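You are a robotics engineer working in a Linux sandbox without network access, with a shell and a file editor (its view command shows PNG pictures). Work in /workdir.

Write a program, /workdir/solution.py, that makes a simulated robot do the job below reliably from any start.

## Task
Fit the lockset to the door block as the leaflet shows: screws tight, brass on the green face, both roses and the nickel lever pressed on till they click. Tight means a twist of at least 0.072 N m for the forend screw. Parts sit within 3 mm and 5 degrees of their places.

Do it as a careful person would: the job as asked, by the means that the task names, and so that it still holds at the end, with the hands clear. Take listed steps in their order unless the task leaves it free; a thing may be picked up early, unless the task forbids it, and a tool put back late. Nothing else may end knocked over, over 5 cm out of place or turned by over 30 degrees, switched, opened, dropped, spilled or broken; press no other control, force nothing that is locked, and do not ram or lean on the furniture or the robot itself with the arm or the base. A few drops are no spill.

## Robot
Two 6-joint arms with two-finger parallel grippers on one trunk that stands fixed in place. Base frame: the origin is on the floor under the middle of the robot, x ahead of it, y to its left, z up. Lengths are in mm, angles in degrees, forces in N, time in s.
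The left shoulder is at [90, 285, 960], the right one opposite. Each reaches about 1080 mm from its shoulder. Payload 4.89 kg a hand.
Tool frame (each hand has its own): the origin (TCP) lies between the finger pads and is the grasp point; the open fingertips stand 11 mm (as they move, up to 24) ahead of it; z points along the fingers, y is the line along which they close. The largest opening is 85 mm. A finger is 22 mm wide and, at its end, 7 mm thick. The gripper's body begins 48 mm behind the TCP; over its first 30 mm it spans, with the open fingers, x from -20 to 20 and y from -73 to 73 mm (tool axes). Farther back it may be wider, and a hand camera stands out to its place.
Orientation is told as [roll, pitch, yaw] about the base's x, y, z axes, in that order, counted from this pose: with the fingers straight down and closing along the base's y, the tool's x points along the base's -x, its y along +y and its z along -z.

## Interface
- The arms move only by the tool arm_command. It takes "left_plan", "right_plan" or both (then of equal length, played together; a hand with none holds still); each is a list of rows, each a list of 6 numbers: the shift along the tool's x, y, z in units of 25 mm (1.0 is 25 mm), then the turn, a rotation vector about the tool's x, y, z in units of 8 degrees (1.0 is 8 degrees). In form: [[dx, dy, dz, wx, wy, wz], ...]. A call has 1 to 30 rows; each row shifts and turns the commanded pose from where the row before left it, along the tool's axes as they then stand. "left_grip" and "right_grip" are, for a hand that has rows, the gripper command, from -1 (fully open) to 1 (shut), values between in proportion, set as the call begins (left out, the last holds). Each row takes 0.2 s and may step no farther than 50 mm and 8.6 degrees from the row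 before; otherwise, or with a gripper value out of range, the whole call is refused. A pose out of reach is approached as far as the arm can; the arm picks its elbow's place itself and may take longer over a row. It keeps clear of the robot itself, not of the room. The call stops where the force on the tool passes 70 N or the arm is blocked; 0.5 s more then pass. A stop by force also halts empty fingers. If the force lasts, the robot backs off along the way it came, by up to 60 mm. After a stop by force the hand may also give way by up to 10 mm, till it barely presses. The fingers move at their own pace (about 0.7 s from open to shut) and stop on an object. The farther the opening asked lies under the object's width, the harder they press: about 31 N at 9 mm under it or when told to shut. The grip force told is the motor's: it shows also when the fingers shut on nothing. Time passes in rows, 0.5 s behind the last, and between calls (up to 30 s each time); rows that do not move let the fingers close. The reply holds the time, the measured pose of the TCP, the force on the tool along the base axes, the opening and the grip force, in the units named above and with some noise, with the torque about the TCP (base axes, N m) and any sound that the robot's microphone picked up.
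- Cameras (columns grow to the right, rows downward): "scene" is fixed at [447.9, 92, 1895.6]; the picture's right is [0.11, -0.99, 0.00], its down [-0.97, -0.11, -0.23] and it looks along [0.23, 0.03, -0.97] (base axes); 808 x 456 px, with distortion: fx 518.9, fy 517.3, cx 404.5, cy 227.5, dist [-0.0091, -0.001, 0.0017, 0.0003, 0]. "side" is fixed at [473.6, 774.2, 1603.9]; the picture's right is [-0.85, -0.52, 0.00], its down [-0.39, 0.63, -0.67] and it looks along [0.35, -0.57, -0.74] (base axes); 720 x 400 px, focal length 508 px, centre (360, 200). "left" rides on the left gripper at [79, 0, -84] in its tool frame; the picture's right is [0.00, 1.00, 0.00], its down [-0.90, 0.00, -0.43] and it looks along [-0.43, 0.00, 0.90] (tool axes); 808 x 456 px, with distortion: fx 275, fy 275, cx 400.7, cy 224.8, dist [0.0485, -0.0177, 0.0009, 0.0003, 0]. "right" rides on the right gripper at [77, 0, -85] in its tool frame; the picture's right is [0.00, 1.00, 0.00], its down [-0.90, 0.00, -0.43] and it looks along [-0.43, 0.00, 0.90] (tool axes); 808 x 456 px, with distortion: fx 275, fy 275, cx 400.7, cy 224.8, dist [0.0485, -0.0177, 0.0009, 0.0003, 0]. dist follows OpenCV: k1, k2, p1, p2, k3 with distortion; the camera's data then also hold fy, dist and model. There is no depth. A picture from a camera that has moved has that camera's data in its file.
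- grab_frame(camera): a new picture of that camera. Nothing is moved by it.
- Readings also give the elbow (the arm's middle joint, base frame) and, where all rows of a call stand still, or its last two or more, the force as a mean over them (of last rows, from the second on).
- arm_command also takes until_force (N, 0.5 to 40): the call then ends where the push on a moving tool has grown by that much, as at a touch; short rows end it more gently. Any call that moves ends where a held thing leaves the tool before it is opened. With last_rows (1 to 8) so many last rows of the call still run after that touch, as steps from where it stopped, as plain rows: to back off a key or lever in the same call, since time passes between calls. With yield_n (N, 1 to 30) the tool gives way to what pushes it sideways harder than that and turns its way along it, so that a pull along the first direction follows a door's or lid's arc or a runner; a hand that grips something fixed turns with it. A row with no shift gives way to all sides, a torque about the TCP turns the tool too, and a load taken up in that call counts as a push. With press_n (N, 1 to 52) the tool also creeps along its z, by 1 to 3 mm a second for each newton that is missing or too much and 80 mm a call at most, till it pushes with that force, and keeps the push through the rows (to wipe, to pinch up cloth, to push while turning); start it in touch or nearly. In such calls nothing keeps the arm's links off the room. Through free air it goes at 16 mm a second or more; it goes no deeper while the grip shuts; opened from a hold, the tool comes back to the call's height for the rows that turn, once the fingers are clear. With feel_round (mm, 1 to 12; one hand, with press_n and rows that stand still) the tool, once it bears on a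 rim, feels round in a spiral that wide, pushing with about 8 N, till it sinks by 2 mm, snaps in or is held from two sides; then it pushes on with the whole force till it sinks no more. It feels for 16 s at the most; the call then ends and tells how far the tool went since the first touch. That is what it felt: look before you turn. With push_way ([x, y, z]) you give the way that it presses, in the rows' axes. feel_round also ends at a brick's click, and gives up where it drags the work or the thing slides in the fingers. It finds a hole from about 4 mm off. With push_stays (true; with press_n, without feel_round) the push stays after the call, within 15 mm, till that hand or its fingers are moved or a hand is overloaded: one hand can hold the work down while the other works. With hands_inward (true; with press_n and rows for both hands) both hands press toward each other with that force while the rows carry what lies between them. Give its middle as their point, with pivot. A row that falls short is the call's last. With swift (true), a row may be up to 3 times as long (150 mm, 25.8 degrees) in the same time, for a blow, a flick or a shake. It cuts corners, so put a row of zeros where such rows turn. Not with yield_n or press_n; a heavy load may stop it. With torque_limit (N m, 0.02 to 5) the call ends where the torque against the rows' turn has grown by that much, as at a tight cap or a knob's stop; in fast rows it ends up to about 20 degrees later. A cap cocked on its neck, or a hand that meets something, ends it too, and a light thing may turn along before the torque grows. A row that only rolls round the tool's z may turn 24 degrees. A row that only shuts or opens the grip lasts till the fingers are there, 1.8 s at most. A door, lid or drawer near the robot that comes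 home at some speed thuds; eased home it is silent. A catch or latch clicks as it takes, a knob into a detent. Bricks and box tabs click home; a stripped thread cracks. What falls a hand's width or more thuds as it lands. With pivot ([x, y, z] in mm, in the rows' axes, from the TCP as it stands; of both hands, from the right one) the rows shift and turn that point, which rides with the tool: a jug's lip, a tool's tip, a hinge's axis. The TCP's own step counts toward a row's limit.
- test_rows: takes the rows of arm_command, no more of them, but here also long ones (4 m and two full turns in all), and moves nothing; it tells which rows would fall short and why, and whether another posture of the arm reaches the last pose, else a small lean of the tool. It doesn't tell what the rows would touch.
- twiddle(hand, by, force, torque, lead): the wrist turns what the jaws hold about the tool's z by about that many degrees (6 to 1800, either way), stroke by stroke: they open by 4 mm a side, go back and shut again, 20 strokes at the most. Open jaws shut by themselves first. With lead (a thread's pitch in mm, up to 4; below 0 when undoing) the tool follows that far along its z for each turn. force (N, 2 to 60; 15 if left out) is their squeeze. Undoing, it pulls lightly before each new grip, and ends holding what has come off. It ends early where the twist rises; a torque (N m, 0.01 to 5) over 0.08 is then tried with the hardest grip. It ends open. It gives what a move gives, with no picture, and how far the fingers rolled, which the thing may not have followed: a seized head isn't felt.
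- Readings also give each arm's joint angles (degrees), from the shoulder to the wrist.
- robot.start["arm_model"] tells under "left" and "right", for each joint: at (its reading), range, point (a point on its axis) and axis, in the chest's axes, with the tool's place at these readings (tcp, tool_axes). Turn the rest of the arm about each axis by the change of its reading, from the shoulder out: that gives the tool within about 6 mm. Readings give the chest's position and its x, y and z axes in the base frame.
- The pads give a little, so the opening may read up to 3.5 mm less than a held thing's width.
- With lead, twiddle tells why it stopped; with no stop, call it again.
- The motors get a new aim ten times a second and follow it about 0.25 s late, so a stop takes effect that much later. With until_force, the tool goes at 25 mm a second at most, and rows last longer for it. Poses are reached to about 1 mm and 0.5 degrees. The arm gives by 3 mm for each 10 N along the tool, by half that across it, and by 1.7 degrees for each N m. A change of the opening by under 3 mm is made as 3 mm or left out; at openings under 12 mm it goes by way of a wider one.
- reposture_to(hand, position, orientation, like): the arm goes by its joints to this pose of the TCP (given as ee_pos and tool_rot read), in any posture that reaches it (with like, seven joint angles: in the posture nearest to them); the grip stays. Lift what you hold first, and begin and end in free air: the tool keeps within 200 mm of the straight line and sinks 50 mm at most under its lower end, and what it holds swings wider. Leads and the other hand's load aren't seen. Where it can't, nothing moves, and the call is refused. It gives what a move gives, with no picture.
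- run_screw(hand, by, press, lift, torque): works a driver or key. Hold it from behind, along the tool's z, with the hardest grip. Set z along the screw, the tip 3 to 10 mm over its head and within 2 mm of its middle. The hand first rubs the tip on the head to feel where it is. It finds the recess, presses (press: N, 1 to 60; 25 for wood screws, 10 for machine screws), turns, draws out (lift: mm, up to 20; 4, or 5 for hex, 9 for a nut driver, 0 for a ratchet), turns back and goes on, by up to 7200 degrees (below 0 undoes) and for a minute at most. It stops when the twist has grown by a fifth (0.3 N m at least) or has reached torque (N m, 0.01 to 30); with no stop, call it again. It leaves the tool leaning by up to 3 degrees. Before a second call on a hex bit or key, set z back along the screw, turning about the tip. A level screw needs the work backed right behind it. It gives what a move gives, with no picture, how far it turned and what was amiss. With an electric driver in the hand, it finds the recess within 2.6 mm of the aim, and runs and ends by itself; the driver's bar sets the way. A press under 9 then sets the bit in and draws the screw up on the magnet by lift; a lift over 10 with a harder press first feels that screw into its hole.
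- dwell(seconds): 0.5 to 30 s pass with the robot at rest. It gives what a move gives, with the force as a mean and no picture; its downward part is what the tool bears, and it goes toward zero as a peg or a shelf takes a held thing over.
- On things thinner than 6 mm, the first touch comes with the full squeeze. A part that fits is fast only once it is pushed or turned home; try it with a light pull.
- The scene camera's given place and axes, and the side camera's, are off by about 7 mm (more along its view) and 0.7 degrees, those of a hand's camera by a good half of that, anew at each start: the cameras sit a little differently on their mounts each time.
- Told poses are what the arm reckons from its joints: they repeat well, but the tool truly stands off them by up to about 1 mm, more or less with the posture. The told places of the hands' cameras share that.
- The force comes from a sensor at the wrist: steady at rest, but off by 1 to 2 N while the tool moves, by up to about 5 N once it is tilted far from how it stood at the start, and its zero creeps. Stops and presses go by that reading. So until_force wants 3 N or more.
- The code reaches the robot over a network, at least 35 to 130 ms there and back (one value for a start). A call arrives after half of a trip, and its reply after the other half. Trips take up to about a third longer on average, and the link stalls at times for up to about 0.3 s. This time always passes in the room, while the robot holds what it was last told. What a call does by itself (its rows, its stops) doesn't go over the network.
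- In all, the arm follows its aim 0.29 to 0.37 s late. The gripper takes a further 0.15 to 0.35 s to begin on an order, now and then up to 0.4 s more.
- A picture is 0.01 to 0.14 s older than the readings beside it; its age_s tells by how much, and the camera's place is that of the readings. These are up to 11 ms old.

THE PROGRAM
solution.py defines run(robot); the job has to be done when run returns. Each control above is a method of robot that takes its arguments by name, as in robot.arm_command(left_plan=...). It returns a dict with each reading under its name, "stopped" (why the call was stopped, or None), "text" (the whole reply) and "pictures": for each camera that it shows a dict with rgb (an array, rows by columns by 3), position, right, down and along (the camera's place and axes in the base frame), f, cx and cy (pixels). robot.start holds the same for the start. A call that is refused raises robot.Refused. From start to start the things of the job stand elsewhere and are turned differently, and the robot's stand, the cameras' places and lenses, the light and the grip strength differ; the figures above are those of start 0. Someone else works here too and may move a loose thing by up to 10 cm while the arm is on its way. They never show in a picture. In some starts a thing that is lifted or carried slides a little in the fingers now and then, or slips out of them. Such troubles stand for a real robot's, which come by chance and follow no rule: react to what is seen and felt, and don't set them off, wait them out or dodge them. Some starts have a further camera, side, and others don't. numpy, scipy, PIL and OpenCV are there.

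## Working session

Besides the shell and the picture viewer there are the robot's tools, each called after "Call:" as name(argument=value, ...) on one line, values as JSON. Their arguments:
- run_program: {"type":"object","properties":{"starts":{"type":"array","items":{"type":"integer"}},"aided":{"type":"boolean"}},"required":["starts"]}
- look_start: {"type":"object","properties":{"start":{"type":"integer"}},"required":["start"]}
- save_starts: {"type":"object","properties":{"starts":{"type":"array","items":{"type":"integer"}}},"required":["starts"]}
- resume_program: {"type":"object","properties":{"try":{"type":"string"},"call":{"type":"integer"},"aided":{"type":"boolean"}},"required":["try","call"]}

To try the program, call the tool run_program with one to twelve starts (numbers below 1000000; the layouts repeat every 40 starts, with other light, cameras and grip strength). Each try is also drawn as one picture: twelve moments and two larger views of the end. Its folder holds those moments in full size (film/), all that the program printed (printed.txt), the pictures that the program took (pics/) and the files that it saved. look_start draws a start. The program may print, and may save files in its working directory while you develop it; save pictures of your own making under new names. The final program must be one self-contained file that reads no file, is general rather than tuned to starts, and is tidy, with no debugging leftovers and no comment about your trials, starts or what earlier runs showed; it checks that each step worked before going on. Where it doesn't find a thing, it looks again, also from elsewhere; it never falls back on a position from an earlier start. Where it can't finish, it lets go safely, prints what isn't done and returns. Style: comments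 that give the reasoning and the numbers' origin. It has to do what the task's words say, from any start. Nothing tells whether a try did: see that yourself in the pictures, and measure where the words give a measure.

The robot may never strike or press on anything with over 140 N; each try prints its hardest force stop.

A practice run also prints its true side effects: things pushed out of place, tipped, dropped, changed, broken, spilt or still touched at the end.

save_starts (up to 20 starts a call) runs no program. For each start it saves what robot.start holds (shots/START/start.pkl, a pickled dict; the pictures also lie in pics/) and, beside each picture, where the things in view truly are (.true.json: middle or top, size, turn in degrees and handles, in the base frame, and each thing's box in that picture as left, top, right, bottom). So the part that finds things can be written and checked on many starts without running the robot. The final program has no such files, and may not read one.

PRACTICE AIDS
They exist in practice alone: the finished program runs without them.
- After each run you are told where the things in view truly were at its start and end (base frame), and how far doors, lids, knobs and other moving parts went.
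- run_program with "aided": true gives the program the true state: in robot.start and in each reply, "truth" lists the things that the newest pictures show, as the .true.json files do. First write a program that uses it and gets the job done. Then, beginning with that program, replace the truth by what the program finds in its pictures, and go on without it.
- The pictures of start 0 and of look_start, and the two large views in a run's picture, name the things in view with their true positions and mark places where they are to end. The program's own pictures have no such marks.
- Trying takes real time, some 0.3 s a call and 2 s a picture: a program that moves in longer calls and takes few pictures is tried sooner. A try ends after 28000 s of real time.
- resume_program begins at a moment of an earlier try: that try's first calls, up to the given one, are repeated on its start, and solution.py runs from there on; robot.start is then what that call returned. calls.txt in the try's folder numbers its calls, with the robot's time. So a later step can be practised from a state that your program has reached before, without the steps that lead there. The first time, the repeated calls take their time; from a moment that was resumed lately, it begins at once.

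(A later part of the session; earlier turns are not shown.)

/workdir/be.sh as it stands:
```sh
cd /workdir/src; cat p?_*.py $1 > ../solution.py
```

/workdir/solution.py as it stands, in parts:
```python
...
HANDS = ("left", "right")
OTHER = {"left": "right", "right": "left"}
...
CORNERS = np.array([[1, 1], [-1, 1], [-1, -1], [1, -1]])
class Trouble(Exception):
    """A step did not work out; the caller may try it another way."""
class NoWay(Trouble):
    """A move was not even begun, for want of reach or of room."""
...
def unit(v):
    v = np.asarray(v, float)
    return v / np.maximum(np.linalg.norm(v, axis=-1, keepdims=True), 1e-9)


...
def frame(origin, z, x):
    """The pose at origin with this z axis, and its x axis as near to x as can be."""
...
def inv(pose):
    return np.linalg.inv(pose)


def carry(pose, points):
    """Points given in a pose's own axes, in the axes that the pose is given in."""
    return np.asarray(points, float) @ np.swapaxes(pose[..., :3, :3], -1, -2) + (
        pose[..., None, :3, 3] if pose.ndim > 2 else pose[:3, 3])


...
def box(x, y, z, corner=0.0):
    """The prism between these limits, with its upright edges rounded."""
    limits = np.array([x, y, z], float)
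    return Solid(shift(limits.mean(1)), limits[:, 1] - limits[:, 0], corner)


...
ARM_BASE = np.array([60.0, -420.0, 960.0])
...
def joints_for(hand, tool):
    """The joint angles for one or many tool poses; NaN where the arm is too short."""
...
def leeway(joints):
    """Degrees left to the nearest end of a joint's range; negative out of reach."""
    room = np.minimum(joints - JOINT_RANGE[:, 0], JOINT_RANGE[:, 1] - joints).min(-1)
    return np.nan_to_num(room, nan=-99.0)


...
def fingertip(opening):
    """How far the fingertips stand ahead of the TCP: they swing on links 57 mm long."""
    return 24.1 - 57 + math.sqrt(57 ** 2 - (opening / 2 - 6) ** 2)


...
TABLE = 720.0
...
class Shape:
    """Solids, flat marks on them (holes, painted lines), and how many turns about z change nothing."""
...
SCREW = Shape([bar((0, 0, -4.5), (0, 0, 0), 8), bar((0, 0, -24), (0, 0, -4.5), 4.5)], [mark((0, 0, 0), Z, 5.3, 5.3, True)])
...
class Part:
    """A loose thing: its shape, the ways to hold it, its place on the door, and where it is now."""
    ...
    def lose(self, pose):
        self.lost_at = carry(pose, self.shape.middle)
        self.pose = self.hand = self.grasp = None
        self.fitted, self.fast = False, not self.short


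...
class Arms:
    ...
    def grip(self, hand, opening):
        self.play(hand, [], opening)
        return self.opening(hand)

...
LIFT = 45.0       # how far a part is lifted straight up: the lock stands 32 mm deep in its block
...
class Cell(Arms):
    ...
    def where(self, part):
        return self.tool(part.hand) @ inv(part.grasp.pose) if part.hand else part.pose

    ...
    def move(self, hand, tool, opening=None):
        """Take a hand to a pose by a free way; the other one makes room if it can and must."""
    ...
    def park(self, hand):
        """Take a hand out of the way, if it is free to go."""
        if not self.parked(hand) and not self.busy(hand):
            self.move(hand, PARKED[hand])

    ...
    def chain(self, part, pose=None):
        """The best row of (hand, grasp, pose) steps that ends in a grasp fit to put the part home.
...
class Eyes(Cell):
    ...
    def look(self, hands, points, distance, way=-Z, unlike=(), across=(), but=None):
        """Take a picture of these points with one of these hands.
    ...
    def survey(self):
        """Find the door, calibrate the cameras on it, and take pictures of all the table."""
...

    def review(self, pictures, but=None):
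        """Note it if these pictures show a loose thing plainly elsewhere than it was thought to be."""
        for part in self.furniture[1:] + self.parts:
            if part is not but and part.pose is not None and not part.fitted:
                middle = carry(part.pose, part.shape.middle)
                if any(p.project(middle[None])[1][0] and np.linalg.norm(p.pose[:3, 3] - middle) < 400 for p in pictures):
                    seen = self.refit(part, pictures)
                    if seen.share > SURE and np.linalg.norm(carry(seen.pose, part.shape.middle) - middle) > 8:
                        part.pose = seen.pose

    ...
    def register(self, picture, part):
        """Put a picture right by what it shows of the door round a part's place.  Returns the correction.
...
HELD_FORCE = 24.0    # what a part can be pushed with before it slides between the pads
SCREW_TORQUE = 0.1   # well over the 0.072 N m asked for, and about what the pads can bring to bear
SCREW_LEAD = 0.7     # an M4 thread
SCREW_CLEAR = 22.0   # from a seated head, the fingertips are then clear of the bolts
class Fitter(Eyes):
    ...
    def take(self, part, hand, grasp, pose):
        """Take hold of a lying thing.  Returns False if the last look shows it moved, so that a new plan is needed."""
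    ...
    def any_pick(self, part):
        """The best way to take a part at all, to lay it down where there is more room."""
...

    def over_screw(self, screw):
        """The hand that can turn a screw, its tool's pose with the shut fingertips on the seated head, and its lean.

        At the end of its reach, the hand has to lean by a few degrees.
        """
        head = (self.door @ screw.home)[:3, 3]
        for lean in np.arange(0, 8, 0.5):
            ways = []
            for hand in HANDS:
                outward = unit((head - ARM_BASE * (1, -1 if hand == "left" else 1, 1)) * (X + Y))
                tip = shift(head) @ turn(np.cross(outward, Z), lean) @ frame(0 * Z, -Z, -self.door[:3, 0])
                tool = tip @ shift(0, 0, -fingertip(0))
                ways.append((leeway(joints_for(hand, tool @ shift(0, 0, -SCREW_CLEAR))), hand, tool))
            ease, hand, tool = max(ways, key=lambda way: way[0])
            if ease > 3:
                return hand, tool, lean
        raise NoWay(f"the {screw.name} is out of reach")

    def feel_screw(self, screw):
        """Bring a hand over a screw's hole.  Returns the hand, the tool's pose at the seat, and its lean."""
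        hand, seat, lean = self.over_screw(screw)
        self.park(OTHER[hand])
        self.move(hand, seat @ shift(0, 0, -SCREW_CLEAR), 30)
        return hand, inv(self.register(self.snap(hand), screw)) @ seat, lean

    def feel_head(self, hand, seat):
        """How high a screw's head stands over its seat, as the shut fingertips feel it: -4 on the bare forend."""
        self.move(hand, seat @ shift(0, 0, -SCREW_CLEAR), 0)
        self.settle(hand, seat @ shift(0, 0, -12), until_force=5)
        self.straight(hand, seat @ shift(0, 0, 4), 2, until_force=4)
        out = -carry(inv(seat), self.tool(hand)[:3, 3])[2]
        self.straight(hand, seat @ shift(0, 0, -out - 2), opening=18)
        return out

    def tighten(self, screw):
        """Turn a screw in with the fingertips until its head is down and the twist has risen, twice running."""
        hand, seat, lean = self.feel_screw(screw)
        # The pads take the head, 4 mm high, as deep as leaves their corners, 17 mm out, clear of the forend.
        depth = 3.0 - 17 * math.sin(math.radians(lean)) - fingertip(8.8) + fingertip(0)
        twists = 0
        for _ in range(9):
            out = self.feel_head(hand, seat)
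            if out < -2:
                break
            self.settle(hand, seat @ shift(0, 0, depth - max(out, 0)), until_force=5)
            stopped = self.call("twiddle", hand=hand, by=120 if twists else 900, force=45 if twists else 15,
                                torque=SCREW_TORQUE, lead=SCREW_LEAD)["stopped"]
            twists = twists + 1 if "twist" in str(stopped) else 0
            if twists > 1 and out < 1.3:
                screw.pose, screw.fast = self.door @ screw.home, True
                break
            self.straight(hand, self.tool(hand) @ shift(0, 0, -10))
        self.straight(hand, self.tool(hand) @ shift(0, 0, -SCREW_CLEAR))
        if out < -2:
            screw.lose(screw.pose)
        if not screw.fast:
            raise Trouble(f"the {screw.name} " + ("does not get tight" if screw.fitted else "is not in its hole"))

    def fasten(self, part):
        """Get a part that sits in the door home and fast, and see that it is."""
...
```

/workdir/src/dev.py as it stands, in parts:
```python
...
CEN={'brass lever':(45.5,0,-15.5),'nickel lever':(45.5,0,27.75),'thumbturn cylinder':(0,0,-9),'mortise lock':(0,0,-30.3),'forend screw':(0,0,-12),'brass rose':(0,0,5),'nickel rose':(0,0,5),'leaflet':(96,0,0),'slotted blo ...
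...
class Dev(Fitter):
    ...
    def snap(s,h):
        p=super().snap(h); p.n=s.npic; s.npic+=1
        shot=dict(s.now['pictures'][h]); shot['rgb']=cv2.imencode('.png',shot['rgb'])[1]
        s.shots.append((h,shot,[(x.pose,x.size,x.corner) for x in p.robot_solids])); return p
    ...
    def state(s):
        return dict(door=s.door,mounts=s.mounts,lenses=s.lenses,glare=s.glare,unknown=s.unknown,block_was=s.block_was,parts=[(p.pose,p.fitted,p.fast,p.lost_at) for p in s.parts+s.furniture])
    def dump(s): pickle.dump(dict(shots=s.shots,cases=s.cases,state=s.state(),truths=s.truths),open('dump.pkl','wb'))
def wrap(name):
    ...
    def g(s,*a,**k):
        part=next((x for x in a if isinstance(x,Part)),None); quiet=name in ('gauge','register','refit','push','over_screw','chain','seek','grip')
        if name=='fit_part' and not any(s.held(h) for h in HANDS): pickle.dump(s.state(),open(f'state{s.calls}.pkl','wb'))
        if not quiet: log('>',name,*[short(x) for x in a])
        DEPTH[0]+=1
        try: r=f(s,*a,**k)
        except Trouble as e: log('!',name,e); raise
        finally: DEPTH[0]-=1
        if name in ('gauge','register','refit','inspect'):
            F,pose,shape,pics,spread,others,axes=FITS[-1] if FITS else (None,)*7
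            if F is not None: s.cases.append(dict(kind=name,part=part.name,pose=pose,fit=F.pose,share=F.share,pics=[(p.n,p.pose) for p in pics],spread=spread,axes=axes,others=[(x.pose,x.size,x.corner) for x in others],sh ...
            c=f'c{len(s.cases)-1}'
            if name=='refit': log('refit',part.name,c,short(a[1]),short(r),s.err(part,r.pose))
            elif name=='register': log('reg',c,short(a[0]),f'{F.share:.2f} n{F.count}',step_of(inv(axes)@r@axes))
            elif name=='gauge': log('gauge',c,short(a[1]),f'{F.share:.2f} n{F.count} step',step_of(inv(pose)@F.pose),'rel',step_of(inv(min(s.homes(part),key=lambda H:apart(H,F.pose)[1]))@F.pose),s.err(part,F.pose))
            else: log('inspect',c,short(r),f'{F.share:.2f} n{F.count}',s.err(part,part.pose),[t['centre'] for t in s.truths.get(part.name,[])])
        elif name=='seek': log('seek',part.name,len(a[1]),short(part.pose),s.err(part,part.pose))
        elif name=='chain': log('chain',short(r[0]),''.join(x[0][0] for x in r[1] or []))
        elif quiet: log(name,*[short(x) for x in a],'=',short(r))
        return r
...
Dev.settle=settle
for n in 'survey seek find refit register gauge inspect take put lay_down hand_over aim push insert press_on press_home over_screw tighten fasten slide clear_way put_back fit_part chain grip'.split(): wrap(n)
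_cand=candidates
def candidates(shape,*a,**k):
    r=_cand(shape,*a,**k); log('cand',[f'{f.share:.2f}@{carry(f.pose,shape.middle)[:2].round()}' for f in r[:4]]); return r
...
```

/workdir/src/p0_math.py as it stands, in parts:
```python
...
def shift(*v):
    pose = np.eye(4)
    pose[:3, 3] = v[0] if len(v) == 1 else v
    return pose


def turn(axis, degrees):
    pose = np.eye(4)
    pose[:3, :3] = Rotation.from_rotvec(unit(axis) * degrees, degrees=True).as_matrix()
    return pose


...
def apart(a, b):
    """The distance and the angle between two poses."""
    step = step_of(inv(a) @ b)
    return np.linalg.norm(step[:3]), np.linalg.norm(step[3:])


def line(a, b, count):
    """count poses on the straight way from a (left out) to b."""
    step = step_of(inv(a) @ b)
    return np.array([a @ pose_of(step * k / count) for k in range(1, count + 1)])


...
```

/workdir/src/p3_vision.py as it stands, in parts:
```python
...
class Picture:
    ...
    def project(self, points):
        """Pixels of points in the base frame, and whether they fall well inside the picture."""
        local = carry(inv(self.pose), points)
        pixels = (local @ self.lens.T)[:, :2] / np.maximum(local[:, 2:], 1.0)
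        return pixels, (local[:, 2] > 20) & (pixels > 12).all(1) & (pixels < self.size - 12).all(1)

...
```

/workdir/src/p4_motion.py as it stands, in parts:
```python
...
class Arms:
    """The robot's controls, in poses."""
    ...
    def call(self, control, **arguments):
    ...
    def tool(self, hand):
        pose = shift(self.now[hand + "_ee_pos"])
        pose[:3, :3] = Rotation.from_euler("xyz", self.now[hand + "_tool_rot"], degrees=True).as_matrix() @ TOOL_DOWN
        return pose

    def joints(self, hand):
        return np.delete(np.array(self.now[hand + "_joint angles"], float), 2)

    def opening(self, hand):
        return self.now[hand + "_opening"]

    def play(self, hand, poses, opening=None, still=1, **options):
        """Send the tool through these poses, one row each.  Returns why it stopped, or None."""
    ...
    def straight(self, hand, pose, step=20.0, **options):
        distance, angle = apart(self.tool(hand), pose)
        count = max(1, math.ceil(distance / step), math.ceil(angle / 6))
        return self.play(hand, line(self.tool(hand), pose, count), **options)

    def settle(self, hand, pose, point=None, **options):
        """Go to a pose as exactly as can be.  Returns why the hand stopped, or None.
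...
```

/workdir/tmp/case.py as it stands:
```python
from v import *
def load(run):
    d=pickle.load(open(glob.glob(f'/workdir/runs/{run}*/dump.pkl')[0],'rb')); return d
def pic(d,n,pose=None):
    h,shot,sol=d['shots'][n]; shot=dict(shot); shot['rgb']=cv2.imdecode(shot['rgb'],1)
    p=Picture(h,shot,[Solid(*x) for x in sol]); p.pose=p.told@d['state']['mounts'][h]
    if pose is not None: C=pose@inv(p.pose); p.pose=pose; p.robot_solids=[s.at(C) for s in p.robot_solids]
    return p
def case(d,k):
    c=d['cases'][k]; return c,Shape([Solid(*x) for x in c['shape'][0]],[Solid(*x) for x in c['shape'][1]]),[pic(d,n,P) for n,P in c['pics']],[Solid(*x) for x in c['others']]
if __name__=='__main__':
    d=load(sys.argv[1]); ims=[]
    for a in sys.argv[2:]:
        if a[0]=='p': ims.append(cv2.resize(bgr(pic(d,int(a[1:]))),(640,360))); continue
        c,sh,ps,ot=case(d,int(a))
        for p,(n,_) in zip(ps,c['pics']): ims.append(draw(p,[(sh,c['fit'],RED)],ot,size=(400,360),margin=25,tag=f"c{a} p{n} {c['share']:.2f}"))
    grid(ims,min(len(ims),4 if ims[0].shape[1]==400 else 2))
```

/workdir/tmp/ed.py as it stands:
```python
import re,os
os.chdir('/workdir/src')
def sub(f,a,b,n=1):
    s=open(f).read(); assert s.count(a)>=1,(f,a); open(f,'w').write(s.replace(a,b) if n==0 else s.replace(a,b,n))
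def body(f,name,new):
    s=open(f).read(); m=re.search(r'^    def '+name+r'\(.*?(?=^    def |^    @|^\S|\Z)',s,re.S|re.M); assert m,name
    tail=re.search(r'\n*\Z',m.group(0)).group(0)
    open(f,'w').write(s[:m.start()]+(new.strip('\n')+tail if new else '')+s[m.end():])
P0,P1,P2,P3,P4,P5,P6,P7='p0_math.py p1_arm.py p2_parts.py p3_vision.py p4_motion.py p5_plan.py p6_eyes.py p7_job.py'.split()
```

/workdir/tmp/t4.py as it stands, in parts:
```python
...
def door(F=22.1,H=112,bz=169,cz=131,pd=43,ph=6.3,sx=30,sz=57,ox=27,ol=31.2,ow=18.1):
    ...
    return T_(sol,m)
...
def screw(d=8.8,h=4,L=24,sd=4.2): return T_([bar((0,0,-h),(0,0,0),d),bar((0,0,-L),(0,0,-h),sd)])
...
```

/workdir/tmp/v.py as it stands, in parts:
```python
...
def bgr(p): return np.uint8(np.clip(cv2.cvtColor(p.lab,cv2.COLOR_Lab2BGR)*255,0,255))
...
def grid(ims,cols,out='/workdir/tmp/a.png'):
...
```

```bash
cd /workdir; cat > src/e_t.py <<'E'
np.set_printoptions(precision=1,suppress=True,linewidth=200)
def run(robot):
    a=Arms(robot); h='right'
    def yaw():
        r=a.call('grab_frame',camera=h)
        return [t['yaw'] for t in r['truth'] if 'forend screw' in t['name'] and t['centre'][2]>800]
    def rep(tag):
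        print(tag,'z',a.tool(h)[2,3].round(1),'q',a.joints(h)[5],'T',a.now[h+'_ft_torque'][2],'Fz',a.now[h+'_contact_force'][2],'g',a.now[h+'_grip_force'],str(a.now['stopped'])[:14],yaw())
    def roll(d,n=1,still=0,**o):
        a.call('arm_command',**{h+'_plan':[[0,0,0,0,0,d/n/8]]*n+[[0]*6]*still},**o)
    a.call('twiddle',hand=h,by=290,force=15,torque=0.05,lead=0.7); rep('pre')
    roll(-120,5); a.settle(h,shift(0,0,925.4-a.tool(h)[2,3])@a.tool(h))
    for t in (0.02,0.02,0.02,0.03,0.04,0.05,0.06,0.07,0.08):
        a.play(h,[],0,still=5)
        roll(30,30,torque_limit=t); rep(t)
        a.play(h,[],16,still=2)
    # top press
    a.straight(h,a.tool(h)@shift(0,0,-8)); a.play(h,[],0,still=4); roll(-100-a.joints(h)[5],10)
    a.straight(h,a.tool(h)@shift(0,0,8),2,until_force=4); rep('touch')
    a.play(h,[],still=8,press_n=52,push_stays=True); rep('press')
    for t in (0.05,0.08,0.1,0.12):
        roll(40,10,press_n=52,torque_limit=t); rep(f'top {t}')
E
sh be.sh e_t.py
```

```text
(no output)
```

Call:
resume_program(try="037_start1", call=103, aided=true)

```text
start 1: the program ran to its end; ended at 474 s after 55 calls; force stops 0; side effects: lk screw1 is still touched; picture: runs/040_start1/film.png
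truly, at the start (base frame, mm): mortise lock middle [855.0, 77.0, 780.0], turned -82.0 degrees; brass lever middle [650.0, 178.0, 729.0], turned 5.0 degrees; thumbturn cylinder middle [753.0, -203.0, 757.0], turned -39.0 degrees; forend screw middle [789.0, -388.0, 723.0], turned -135.0 degrees; forend screw middle [729.0, -18.0, 723.0], turned -159.0 degrees; brass rose middle [929.0, -69.0, 725.0], turned 1.0 degrees; nickel rose middle [589.0, -145.0, 725.0], turned -114.0 degrees; nickel lever middle [690.0, -525.0, 729.0], turned -116.0 degrees; drilled block middle [680.0, -300.0, 729.0], turned -90.0 degrees; electric cross screwdriver middle [964.0, -339.0, 879.0], turned -73.0 degrees; way bar (green end pushed in: it drives in; red: o middle [959.0, -341.0, 828.0], slid to 5.0 (shut -5.0, open 5.0); cross screwdriver middle [990.0, -419.0, 821.0], turned -73.0 degrees; electric cross screwdriver shaft middle [964.0, -339.0, 775.0], turned to -0.0 degrees (shut 0.0, open 360.0)
truly, at the end (base frame, mm): mortise lock middle [770.0, -120.0, 869.0], turned -90.0 degrees; brass lever middle [650.0, 178.0, 729.0], turned 5.0 degrees; thumbturn cylinder middle [753.0, -203.0, 757.0], turned -39.0 degrees; forend screw middle [789.0, -388.0, 723.0], turned -135.0 degrees; forend screw middle [838.0, -120.0, 892.0], turned 70.0 degrees; brass rose middle [929.0, -69.0, 725.0], turned 1.0 degrees; nickel rose middle [589.0, -145.0, 725.0], turned -114.0 degrees; nickel lever middle [690.0, -525.0, 729.0], turned -116.0 degrees; electric cross screwdriver middle [964.0, -339.0, 879.0], turned -73.0 degrees; way bar (green end pushed in: it drives in; red: o middle [959.0, -341.0, 828.0], slid to 5.0 (shut -5.0, open 5.0); slotted block middle [855.0, 77.0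, 742.0], turned -82.0 degrees; electric cross screwdriver shaft middle [964.0, -339.0, 775.0], turned to -0.0 degrees (shut 0.0, open 360.0); drilled block middle [680.0, -300.0, 729.0], turned -90.0 degrees; tool block middle [977.0, -380.0, 755.0], turned -73.0 degrees; cross screwdriver middle [990.0, -419.0, 821.0], turned -73.0 degrees; leaflet middle [1092.0, 182.0, 853.0], turned -88.0 degrees
truly, parts that move: way bar (green end pushed in: it drives in; red: o slides from -5 (shut) to 5 (open) mm: 5 at the start, 5 to 5 on the way, 5 at the end; electric cross screwdriver shaft turns from 0 (shut) to 360 (open) degrees: -0 at the start, -0 to -0 on the way, -0 at the end
pre z 925.8 q 121.9 T -0.01 Fz 0.1 g 0.0 None [159.0]
0.02 z 925.2 q 31.9 T -0.03 Fz 0.0 g 32.9 None [130.0]
0.02 z 925.2 q 47.1 T -0.04 Fz 0.5 g 32.9 stopped in row [116.0]
0.02 z 925.2 q 74.1 T -0.05 Fz 0.9 g 33.1 stopped in row [90.0]
0.03 z 925.3 q 76.2 T -0.05 Fz 0.8 g 32.7 stopped in row [88.0]
0.04 z 925.2 q 81.7 T -0.05 Fz 0.3 g 32.5 stopped in row [83.0]
0.05 z 925.2 q 82.1 T -0.06 Fz -0.1 g 33.0 stopped in row [83.0]
0.06 z 925.2 q 83.6 T -0.06 Fz 0.0 g 32.7 stopped in row [81.0]
0.07 z 925.3 q 88.7 T -0.03 Fz 0.2 g 32.9 stopped in row [77.0]
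0.08 z 925.3 q 94.3 T -0.07 Fz -0.2 g 32.8 stopped in row [73.0]
touch z 928.4 q -100.1 T -0.02 Fz 1.2 g 22.5 stopped in row []
press z 927.9 q -100.1 T -0.02 Fz 51.9 g 22.6 None []
top 0.05 z 928.4 q -99.9 T -0.02 Fz 4.0 g 26.6 stopped in row []
top 0.08 z 928.5 q -90.9 T -0.04 Fz 3.3 g 26.5 stopped in row []
top 0.1 z 928.4 q -78.8 T -0.03 Fz 3.6 g 26.2 stopped in row []
top 0.12 z 928.5 q -51.9 T -0.05 Fz 4.9 g 26.6 stopped in row [70.0]
```

```bash
cd /workdir; cat > src/e_t.py <<'E'
np.set_printoptions(precision=1,suppress=True,linewidth=200)
def run(robot):
    a=Arms(robot); h='right'
    def yaw():
        r=a.call('grab_frame',camera=h)
        return [t['yaw'] for t in r['truth'] if 'forend screw' in t['name'] and t['centre'][2]>800]
    def rep(tag,y=True):
        print(tag,'z',a.tool(h)[2,3].round(1),'q',a.joints(h)[5],'T',a.now[h+'_ft_torque'][2],'F',a.now[h+'_contact_force'],'g',a.now[h+'_grip_force'],a.opening(h),str(a.now['stopped'])[:14],yaw() if y else '')
    def roll(d,n=1,still=0,**o):
        a.call('arm_command',**{h+'_plan':[[0,0,0,0,0,d/n/8]]*n+[[0]*6]*still},**o)
    a.call('twiddle',hand=h,by=355,force=15,torque=0.05,lead=0.7); rep('pre')
    up=shift(0,0,945-a.tool(h)[2,3])@a.tool(h)
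    for op,f in ((0,30),(0,40),(0,52),(0,52),(6,52),(6,52)):
        a.straight(h,up); a.straight(h,up); a.play(h,[],op,still=4); 
        a.straight(h,a.tool(h)@shift(0,0,20),2,until_force=4)
        a.play(h,[],still=6,press_n=f,push_stays=True)
        roll(45,15,press_n=f,push_stays=True); rep(f'top {op} {f}',False)
        a.straight(h,shift(0,0,20)@a.tool(h)); a.straight(h,shift(0,0,10)@a.tool(h),opening=30); print('    ',yaw())
E
sh be.sh e_t.py
```

```text
(no output)
```

Call:
resume_program(try="037_start1", call=103, aided=true)

```text
start 1: the program ran to its end; ended at 496 s after 56 calls; force stops 0; side effects: none; picture: runs/041_start1/film.png
truly, at the start (base frame, mm): mortise lock middle [855.0, 77.0, 780.0], turned -82.0 degrees; brass lever middle [650.0, 178.0, 729.0], turned 5.0 degrees; thumbturn cylinder middle [753.0, -203.0, 757.0], turned -39.0 degrees; forend screw middle [789.0, -388.0, 723.0], turned -135.0 degrees; forend screw middle [729.0, -18.0, 723.0], turned -159.0 degrees; brass rose middle [929.0, -69.0, 725.0], turned 1.0 degrees; nickel rose middle [589.0, -145.0, 725.0], turned -114.0 degrees; nickel lever middle [690.0, -525.0, 729.0], turned -116.0 degrees; drilled block middle [680.0, -300.0, 729.0], turned -90.0 degrees; electric cross screwdriver middle [964.0, -339.0, 879.0], turned -73.0 degrees; way bar (green end pushed in: it drives in; red: o middle [959.0, -341.0, 828.0], slid to 5.0 (shut -5.0, open 5.0); cross screwdriver middle [990.0, -419.0, 821.0], turned -73.0 degrees; electric cross screwdriver shaft middle [964.0, -339.0, 775.0], turned to -0.0 degrees (shut 0.0, open 360.0)
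truly, at the end (base frame, mm): mortise lock middle [770.0, -120.0, 869.0], turned -90.0 degrees; brass lever middle [650.0, 178.0, 729.0], turned 5.0 degrees; thumbturn cylinder middle [753.0, -203.0, 757.0], turned -39.0 degrees; forend screw middle [789.0, -388.0, 723.0], turned -135.0 degrees; forend screw middle [838.0, -120.0, 892.0], turned 53.0 degrees; brass rose middle [929.0, -69.0, 725.0], turned 1.0 degrees; nickel rose middle [589.0, -145.0, 725.0], turned -114.0 degrees; nickel lever middle [690.0, -525.0, 729.0], turned -116.0 degrees; electric cross screwdriver middle [964.0, -339.0, 879.0], turned -73.0 degrees; way bar (green end pushed in: it drives in; red: o middle [959.0, -341.0, 828.0], slid to 5.0 (shut -5.0, open 5.0); slotted block middle [855.0, 77.0, 742.0], turned -82.0 degrees; electric cross screwdriver shaft middle [964.0, -339.0, 775.0], turned to -0.0 degrees (shut 0.0, open 360.0); drilled block middle [680.0, -300.0, 729.0], turned -90.0 degrees; tool block middle [977.0, -380.0, 755.0], turned -73.0 degrees; cross screwdriver middle [990.0, -419.0, 821.0], turned -73.0 degrees; leaflet middle [1092.0, 182.0, 853.0], turned -88.0 degrees
truly, parts that move: way bar (green end pushed in: it drives in; red: o slides from -5 (shut) to 5 (open) mm: 5 at the start, 5 to 5 on the way, 5 at the end; electric cross screwdriver shaft turns from 0 (shut) to 360 (open) degrees: -0 at the start, -0 to -0 on the way, -0 at the end
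pre z 925.8 q 6.7 T -0.02 F [0.2, 0.1, 0.1] g 0.0 14.7 None [95.0]
top 0 30 z 928.2 q 51.5 T 0.02 F [-1.9, -1.8, 29.3] g 23.2 0.0 None 
     [72.0]
top 0 40 z 927.9 q 51.5 T 0.05 F [-3.5, -2.7, 40.3] g 23.2 0.0 None 
     [60.0]
top 0 52 z 928.1 q 51.8 T 0.08 F [-6.3, -2.5, 52.8] g 22.4 0.0 None 
     [57.0]
top 0 52 z 927.8 q 51.4 T 0.13 F [-5.9, -3.4, 51.8] g 22.6 0.0 None 
     [55.0]
top 6 52 z 927.7 q 51.4 T 0.09 F [-1.7, -1.0, 51.3] g 1.2 2.1 None 
     [53.0]
top 6 52 z 928.1 q 51.1 T 0.01 F [-2.9, -8.0, 52.2] g 15.6 0.0 None 
     [53.0]
```

```bash
cd /workdir
cat > src/e_t.py <<'E'
np.set_printoptions(precision=1,suppress=True,linewidth=200)
def run(robot):
    a=Arms(robot); h='right'
    def yaw():
        r=a.call('grab_frame',camera=h)
        return [t['yaw'] for t in r['truth'] if 'forend screw' in t['name'] and t['centre'][2]>800]
    a.call('twiddle',hand=h,by=345,force=15,torque=0.05,lead=0.7); print('pre',yaw())
    up=shift(0,0,945-a.tool(h)[2,3])@a.tool(h)
    for d,t in ((10,0.1),(10,0.1),(10,0.1),(45,0.18),(10,0.1),(10,0.1),(45,0.18),(10,0.1)):
        a.straight(h,up); a.play(h,[],0,still=4); 
        a.straight(h,a.tool(h)@shift(0,0,20),2,until_force=4)
        a.play(h,[],still=6,press_n=50,push_stays=True); T=a.tool(h)
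        st=a.play(h,line(T,T@turn(Z,d),15),still=0,press_n=50,torque_limit=t)
        print(d,t,'rolled',apart(T,a.tool(h))[1].round(1),str(st)[:60],a.now.get('heard'),a.now[h+'_contact_force'],end=' ')
        a.straight(h,shift(0,0,20)@a.tool(h)); a.straight(h,shift(0,0,10)@a.tool(h),opening=30); print('    ',yaw())
E
sh be.sh e_t.py
```

```text
(no output)
```

Call:
resume_program(try="037_start1", call=103, aided=true)

```text
start 1: the program ran to its end; ended at 513 s after 66 calls; force stops 0; side effects: none; picture: runs/042_start1/film.png
truly, at the start (base frame, mm): mortise lock middle [855.0, 77.0, 780.0], turned -82.0 degrees; brass lever middle [650.0, 178.0, 729.0], turned 5.0 degrees; thumbturn cylinder middle [753.0, -203.0, 757.0], turned -39.0 degrees; forend screw middle [789.0, -388.0, 723.0], turned -135.0 degrees; forend screw middle [729.0, -18.0, 723.0], turned -159.0 degrees; brass rose middle [929.0, -69.0, 725.0], turned 1.0 degrees; nickel rose middle [589.0, -145.0, 725.0], turned -114.0 degrees; nickel lever middle [690.0, -525.0, 729.0], turned -116.0 degrees; drilled block middle [680.0, -300.0, 729.0], turned -90.0 degrees; electric cross screwdriver middle [964.0, -339.0, 879.0], turned -73.0 degrees; way bar (green end pushed in: it drives in; red: o middle [959.0, -341.0, 828.0], slid to 5.0 (shut -5.0, open 5.0); cross screwdriver middle [990.0, -419.0, 821.0], turned -73.0 degrees; electric cross screwdriver shaft middle [964.0, -339.0, 775.0], turned to -0.0 degrees (shut 0.0, open 360.0)
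truly, at the end (base frame, mm): mortise lock middle [770.0, -120.0, 869.0], turned -90.0 degrees; brass lever middle [650.0, 178.0, 729.0], turned 5.0 degrees; thumbturn cylinder middle [753.0, -203.0, 757.0], turned -39.0 degrees; forend screw middle [789.0, -388.0, 723.0], turned -135.0 degrees; forend screw middle [838.0, -120.0, 892.0], turned 57.0 degrees; brass rose middle [929.0, -69.0, 725.0], turned 1.0 degrees; nickel rose middle [589.0, -145.0, 725.0], turned -114.0 degrees; nickel lever middle [690.0, -525.0, 729.0], turned -116.0 degrees; electric cross screwdriver middle [964.0, -339.0, 879.0], turned -73.0 degrees; way bar (green end pushed in: it drives in; red: o middle [959.0, -341.0, 828.0], slid to 5.0 (shut -5.0, open 5.0); slotted block middle [855.0, 77.0, 742.0], turned -82.0 degrees; electric cross screwdriver shaft middle [964.0, -339.0, 775.0], turned to -0.0 degrees (shut 0.0, open 360.0); drilled block middle [680.0, -300.0, 729.0], turned -90.0 degrees; cross screwdriver middle [990.0, -419.0, 821.0], turned -73.0 degrees; tool block middle [977.0, -380.0, 755.0], turned -73.0 degrees; leaflet middle [1092.0, 182.0, 853.0], turned -88.0 degrees
truly, parts that move: way bar (green end pushed in: it drives in; red: o slides from -5 (shut) to 5 (open) mm: 5 at the start, 5 to 5 on the way, 5 at the end; electric cross screwdriver shaft turns from 0 (shut) to 360 (open) degrees: -0 at the start, -0 to -0 on the way, -0 at the end
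pre [105.0]
10 0.1 rolled 9.9 None None [-8.5, -3.3, 49.1]      [95.0]
10 0.1 rolled 9.8 None None [-8.4, -3.2, 49.5]      [85.0]
10 0.1 rolled 9.8 None None [-8.6, -3.2, 50.7]      [77.0]
45 0.18 rolled 40.6 stopped in row 15 (right hand): the torque grew by the amoun None [-0.9, -1.0, 2.9]      [60.0]
10 0.1 rolled 0.4 stopped in row 3 (right hand): the torque grew by the amount None [-1.9, -0.4, 4.2]      [60.0]
10 0.1 rolled 0.3 stopped in row 3 (right hand): the torque grew by the amount None [-2.5, -0.5, 3.8]      [59.0]
45 0.18 rolled 42.7 stopped in row 15 (right hand): the torque grew by the amoun None [-1.8, -0.6, 2.4]      [57.0]
10 0.1 rolled 0.4 stopped in row 3 (right hand): the torque grew by the amount None [-2.3, 0.0, 3.3]      [57.0]
```

```bash
cd /workdir; grep -h "SLIP" runs/03[5-7]*/log.txt | cut -c1-260; W=200 ./lg 037_start4 222 262 | head -50; cd tmp; python - <<'E'
from case import *
d=load('037_start4'); print(len(d['shots'])); print(d['truths']['nickel rose'], d['truths'].get('drilled block'))
E
```

```text
  74    211  !! SLIP? left [621.5  16.7 776.1] door [-148.4  -64.1 -124.7] stopped in row 3 (left hand): the held thing left the tool; the commanded pose is now the measured one None ['stopped in row 3 (left hand): the held t'] 5
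  90    246   !! SLIP? left [650.2   4.1 969.7] door [-119.7  -76.7   68.9] stopped in row 7 (left hand): the held thing left the tool; the commanded pose is now the measured one thud ['stopped in row 7 (left hand): the held t'] 30
 221    867    !! SLIP? right [738.7 -94.9 826.6] door [ -31.1 -175.6  -74.2] stopped in row 9 (right hand): the held thing left the tool; the commanded pose is now the measured one thud ['stopped in row 9 (right hand): the held '] 18
 225 877 refit drilled block c48 [pic40r pic41r] Fit([680. -99.4 720. ] 0.89 n257) E[-0. 0.6 0. ]
 225 877 refit thumbturn cylinder c49 [pic40r pic41r] Fit([769.1 -12.5 766.7] 0.77 n203) E[0.1 0.6 0.7]
 225 877 refit nickel lever c50 [pic40r pic41r] Fit([814.3 -164.8 730.8] 0.65 n172) E[0.2 -0. 1.1]
 233 895 seek nickel rose 6 None 
 237 903 seek nickel rose 8 None 
 244 924 seek nickel rose 11 None 
 251 939 seek nickel rose 14 None 
 251 939 ! find the nickel rose is nowhere to be seen
 251 939 ! fit_part the nickel rose is nowhere to be seen
 251 939 > fit_part nickel rose
 251 939 > find nickel rose
 258 965 refit drilled block c51 [pic54l pic55r] Fit([679.8 -99.4 719.7] 0.86 n257) E[-0.3 0.6 -0.3]
 258 965 refit thumbturn cylinder c52 [pic54l pic55r] Fit([768.9 -12.7 766.5] 0.77 n193) E[-0.1 0.3 0.5]
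 258 965 refit nickel lever c53 [pic54l pic55r] Fit([814.2 -164.4 730.1] 0.59 n179) E[0.3 0.1 0.1]
 258 965 seek nickel rose 2 None 
 262 972 seek nickel rose 4 None 
108
[{'name': 'nickel rose', 'centre': [716.0, -102.0, 738.0], 'size': [52.0, 52.0, 10.0], 'yaw': 94.0, 'tilt': 34, 'foot_top_z': [719.0, 758.0]}] [{'name': 'drilled block', 'centre': [680.0, -100.0, 729.0], 'size': [150.0, 56.0, 18.0], 'yaw': -90.0, 'tilt': 0, 'foot_top_z': [720.0, 738.0]}]
```

```bash
cd /workdir/tmp; python - <<'E'
from case import *
ims=[]
for run,ns,c in (('037_start4',(40,41),(716,-102,738)),('036_start3',(19,20),(722,207,755))):
    d=load(run)
    for n in ns:
        p=pic(d,n); u=p.project(np.array([c],float))[0][0]
        s=3 if run[2]=='7' else 2
        ims.append(cv2.warpAffine(bgr(p),np.float32([[s,0,240-u[0]*s],[0,s,180-u[1]*s]]),(480,360),flags=cv2.INTER_CUBIC))
    print(d['truths']['mortise lock'])
grid(ims,2)
E
```

```text
[{'name': 'mortise lock', 'centre': [770.0, 80.0, 869.0], 'size': [22.0, 160.0, 97.0], 'yaw': -90.0, 'tilt': 0, 'foot_top_z': [821.0, 918.0]}]
[{'name': 'mortise lock', 'centre': [722.0, 207.0, 755.0], 'size': [22.0, 160.0, 97.0], 'yaw': -106.0, 'tilt': 50, 'foot_top_z': [715.0, 794.0]}]
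```

View /workdir/tmp/a.png

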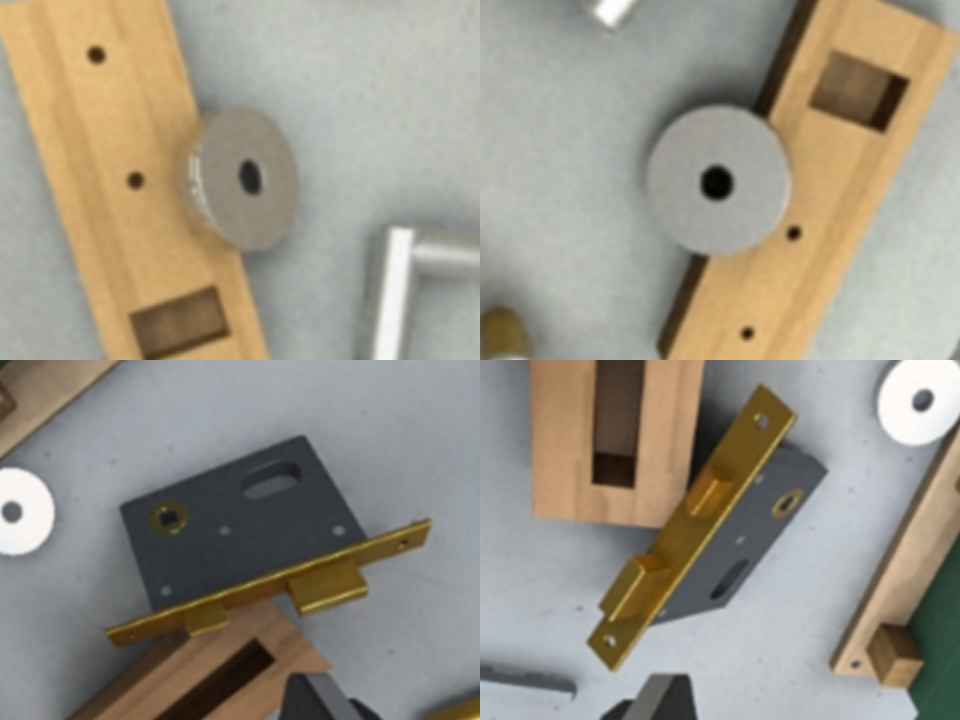

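```bash
cd /workdir; cp -r src src_bak5; cat > tmp/e3.py <<'E'
from ed import *
body(P7,'over_screw','''
    def over_screw(self, screw):
        """Bring a hand over a screw's hole.  Returns the hand, its pose with the shut fingertips on the seated head, and its lean.

        At the end of its reach, the hand has to lean by a few degrees.
        """
        head = (self.door @ screw.home)[:3, 3]
        for lean in np.arange(0, 8, 0.5):
            ways = []
            for hand in HANDS:
                outward = unit((head - ARM_BASE * (1, -1 if hand == "left" else 1, 1)) * (X + Y))
                tip = shift(head) @ turn(np.cross(outward, Z), lean) @ frame(0 * Z, -Z, -self.door[:3, 0])
                seat = tip @ shift(0, 0, -fingertip(0))
                ways.append((leeway(joints_for(hand, seat @ shift(0, 0, -SCREW_CLEAR))), hand, seat))
            ease, hand, seat = max(ways, key=lambda way: way[0])
            if ease > 3:
                self.park(OTHER[hand])
                self.move(hand, seat @ shift(0, 0, -SCREW_CLEAR), 30)
                return hand, inv(self.register(self.snap(hand), screw)) @ seat, lean
        raise NoWay(f"the {screw.name} is out of reach")
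''')
body(P7,'feel_screw','')
body(P7,'feel_head','''
    def feel_head(self, hand, seat):
        """Set the shut fingertips on a screw's head.  Returns how high it stands over its seat: -4 on the bare forend."""
        self.move(hand, seat @ shift(0, 0, -SCREW_CLEAR), 0)
        self.settle(hand, seat @ shift(0, 0, -12), until_force=5)
        self.straight(hand, seat @ shift(0, 0, 4), 2, until_force=4)
        return -carry(inv(seat), self.tool(hand)[:3, 3])[2]

    def wring(self, hand, seat, degrees, torque):
        """Turn a screw by the friction of the fingertips pressed on its head.  Returns whether the twist rose so high.

        That depends on the arm's push alone, whereas a weak grip slips on the head at 0.06 N m.
        """
        self.play(hand, [], still=6, press_n=WRING_FORCE, push_stays=True)
        stopped = self.play(hand, line(self.tool(hand), self.tool(hand) @ turn(Z, degrees), 15), still=0,
                            press_n=WRING_FORCE, torque_limit=torque)
        self.straight(hand, self.tool(hand) @ shift(0, 0, -SCREW_CLEAR))
        self.feel_head(hand, seat)
        return "torque" in str(stopped)
''')
body(P7,'tighten','''
    def tighten(self, screw):
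        """Run a screw in between the fingers until its head is down, wring it tight, and try its twist."""
        hand, seat, lean = self.over_screw(screw)
        # The pads take the head, 4 mm high, as deep as leaves their corners, 17 mm out, clear of the forend.
        depth = 3.0 - 17 * math.sin(math.radians(lean)) - fingertip(8.8) + fingertip(0)
        out = self.feel_head(hand, seat)
        for count in range(7):
            if out < -2 or screw.fast:
                break
            self.straight(hand, seat @ shift(0, 0, -out - 2), opening=18)
            self.settle(hand, seat @ shift(0, 0, depth - max(out, 0)), until_force=5)
            stiff = self.call("twiddle", hand=hand, by=900, force=15, torque=0.09, lead=SCREW_LEAD)["stopped"]
            self.straight(hand, self.tool(hand) @ shift(0, 0, -10))
            out = self.feel_head(hand, seat)
            if -2 < out < 1.3 and (stiff or count > 1):
                self.wring(hand, seat, 50, 1.8 * SCREW_TORQUE)
                screw.fast = self.wring(hand, seat, 8, SCREW_TORQUE)
        self.straight(hand, seat @ shift(0, 0, -SCREW_CLEAR))
        screw.pose = self.door @ screw.home @ shift(0, 0, 0 if screw.fast else out)
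        if out < -2:
            screw.lose(screw.pose)
        if not screw.fast:
            raise Trouble(f"the {screw.name} " + ("does not get tight" if screw.fitted else "is not in its hole"))
''')
sub(P7,'SCREW_TORQUE = 0.1   # well over the 0.072 N m asked for, and about what the pads can bring to bear\n','''SCREW_TORQUE = 0.1   # the 0.072 N m asked for, plus three times the noise of the wrist's sensor
WRING_FORCE = 50.0   # the fingertips then slip on a screw's head at about 0.13 N m
''')
sub('dev.py',"'push','over_screw',","'push','wring','feel_head',")
sub('dev.py',"press_home over_screw tighten","press_home wring feel_head tighten")
E
cd tmp; python e3.py; cd ..; cat > src/e_d.py <<'E'

def run(robot):
    b=Dev(robot); out=[]; rng=np.random.default_rng(int(b.now['left_ee_pos'][0]*10))
    try:
        b.survey()
        order=[0,6,7,4,3,5,1,2]
        for i in order:
            p=b.parts[i]
            try:
                for _ in range(3):
                    ch=b.chain(p)[1]
                    if b.take(p,*(ch[0] if ch else b.any_pick(p))): break
                h=p.hand; b.straight(h,shift(0,0,LIFT)@b.tool(h),12)
                # a drop point over the edge of something
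                things=[b.furniture[2],b.furniture[3]]
                for _ in range(40):
                    k=rng.integers(4)
                    if k<2: c=carry(things[k].pose,(rng.uniform(-75,75),rng.choice([-1,1])*rng.uniform(20,45),0))
                    else: c=carry(b.door,(rng.uniform(-130,110),rng.choice([-1,1])*rng.uniform(0,85),0))
                    W=b.where(p); m=carry(W,p.shape.middle); c[2]=rng.uniform(800,980)
                    T=shift(c)@turn(Z,rng.uniform(-40,40))@turn(rng.normal(size=3),rng.uniform(0,35))@shift(-m)@b.tool(h)
                    try: b.move(h,T); break
                    except NoWay: pass
                g=p.grasp; at=b.where(p); p.lose(at); b.grip(h,min(g.opening+10,85)); b.call('dwell',seconds=2); b.straight(h,b.tool(h)@shift(0,0,-40))
            except Trouble as e: print(e)
            if p.lost_at is None or p.pose is not None or p.hand: continue
            b.unknown=100; pics=[]
            pts=np.c_[p.lost_at[:2]+90*np.r_[CORNERS,[[0,0]]],np.full(5,TABLE+5)]
            for _ in range(3): pics.append(b.look(HANDS,pts,330,unlike=pics))
            b.unknown=0
            n='forend screw' if p.shape is SCREW else p.name
            T=[t for t in b.call('grab_frame',camera='scene')['truth']+[u for L in b.truths.values() for u in L[:1]]]
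            ts=[t for t in T if t['name']==n]
            if p.shape is SCREW:
                o=b.parts[3-i]; 
                if o.pose is not None: ts=[t for t in ts if np.linalg.norm(carry(o.pose,CEN[n])-t['centre'])>8]
            t=ts[0] if ts else None
            out.append(dict(i=i,lost=p.lost_at,pics=[x.n for x in pics],truth=t,all=T,state=b.state()))
            print(p.name,p.lost_at,t and (t['centre'],t['tilt']))
            if t:
                f=candidates(p.shape,p.rests,pics,b.things(),(shift(t['centre'][0]-110,t['centre'][1]-110,TABLE),(220,220)))
                if f and f[0].share>0.6 and np.linalg.norm(carry(f[0].pose,CEN[n])-t['centre'])<4: p.pose=f[0].pose; out[-1]['flat']=True
                else:
                    r=p.shape.radius*.7; q=Part('x',Shape([box((-r,r),(-r,r),(0,t['foot_top_z'][1]-720))]),None,[np.eye(4)]); q.pose=shift(*t['centre'][:2],720); b.furniture.append(q)
    except Exception: print(traceback.format_exc())
    b.dump(); pickle.dump(out,open('drops.pkl','wb'))
E
sh be.sh "dev.py e_d.py"; sed -i 's/review(self, pictures, but=None)/review(self, pictures, but=None)/' solution.py; sed -i 's/for part in self.furniture\[1:\] + self.parts:/for part in self.furniture[1:4] + self.parts:/' solution.py; python -c "import ast;ast.parse(open('solution.py').read())"
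```

```text
(no output)
```

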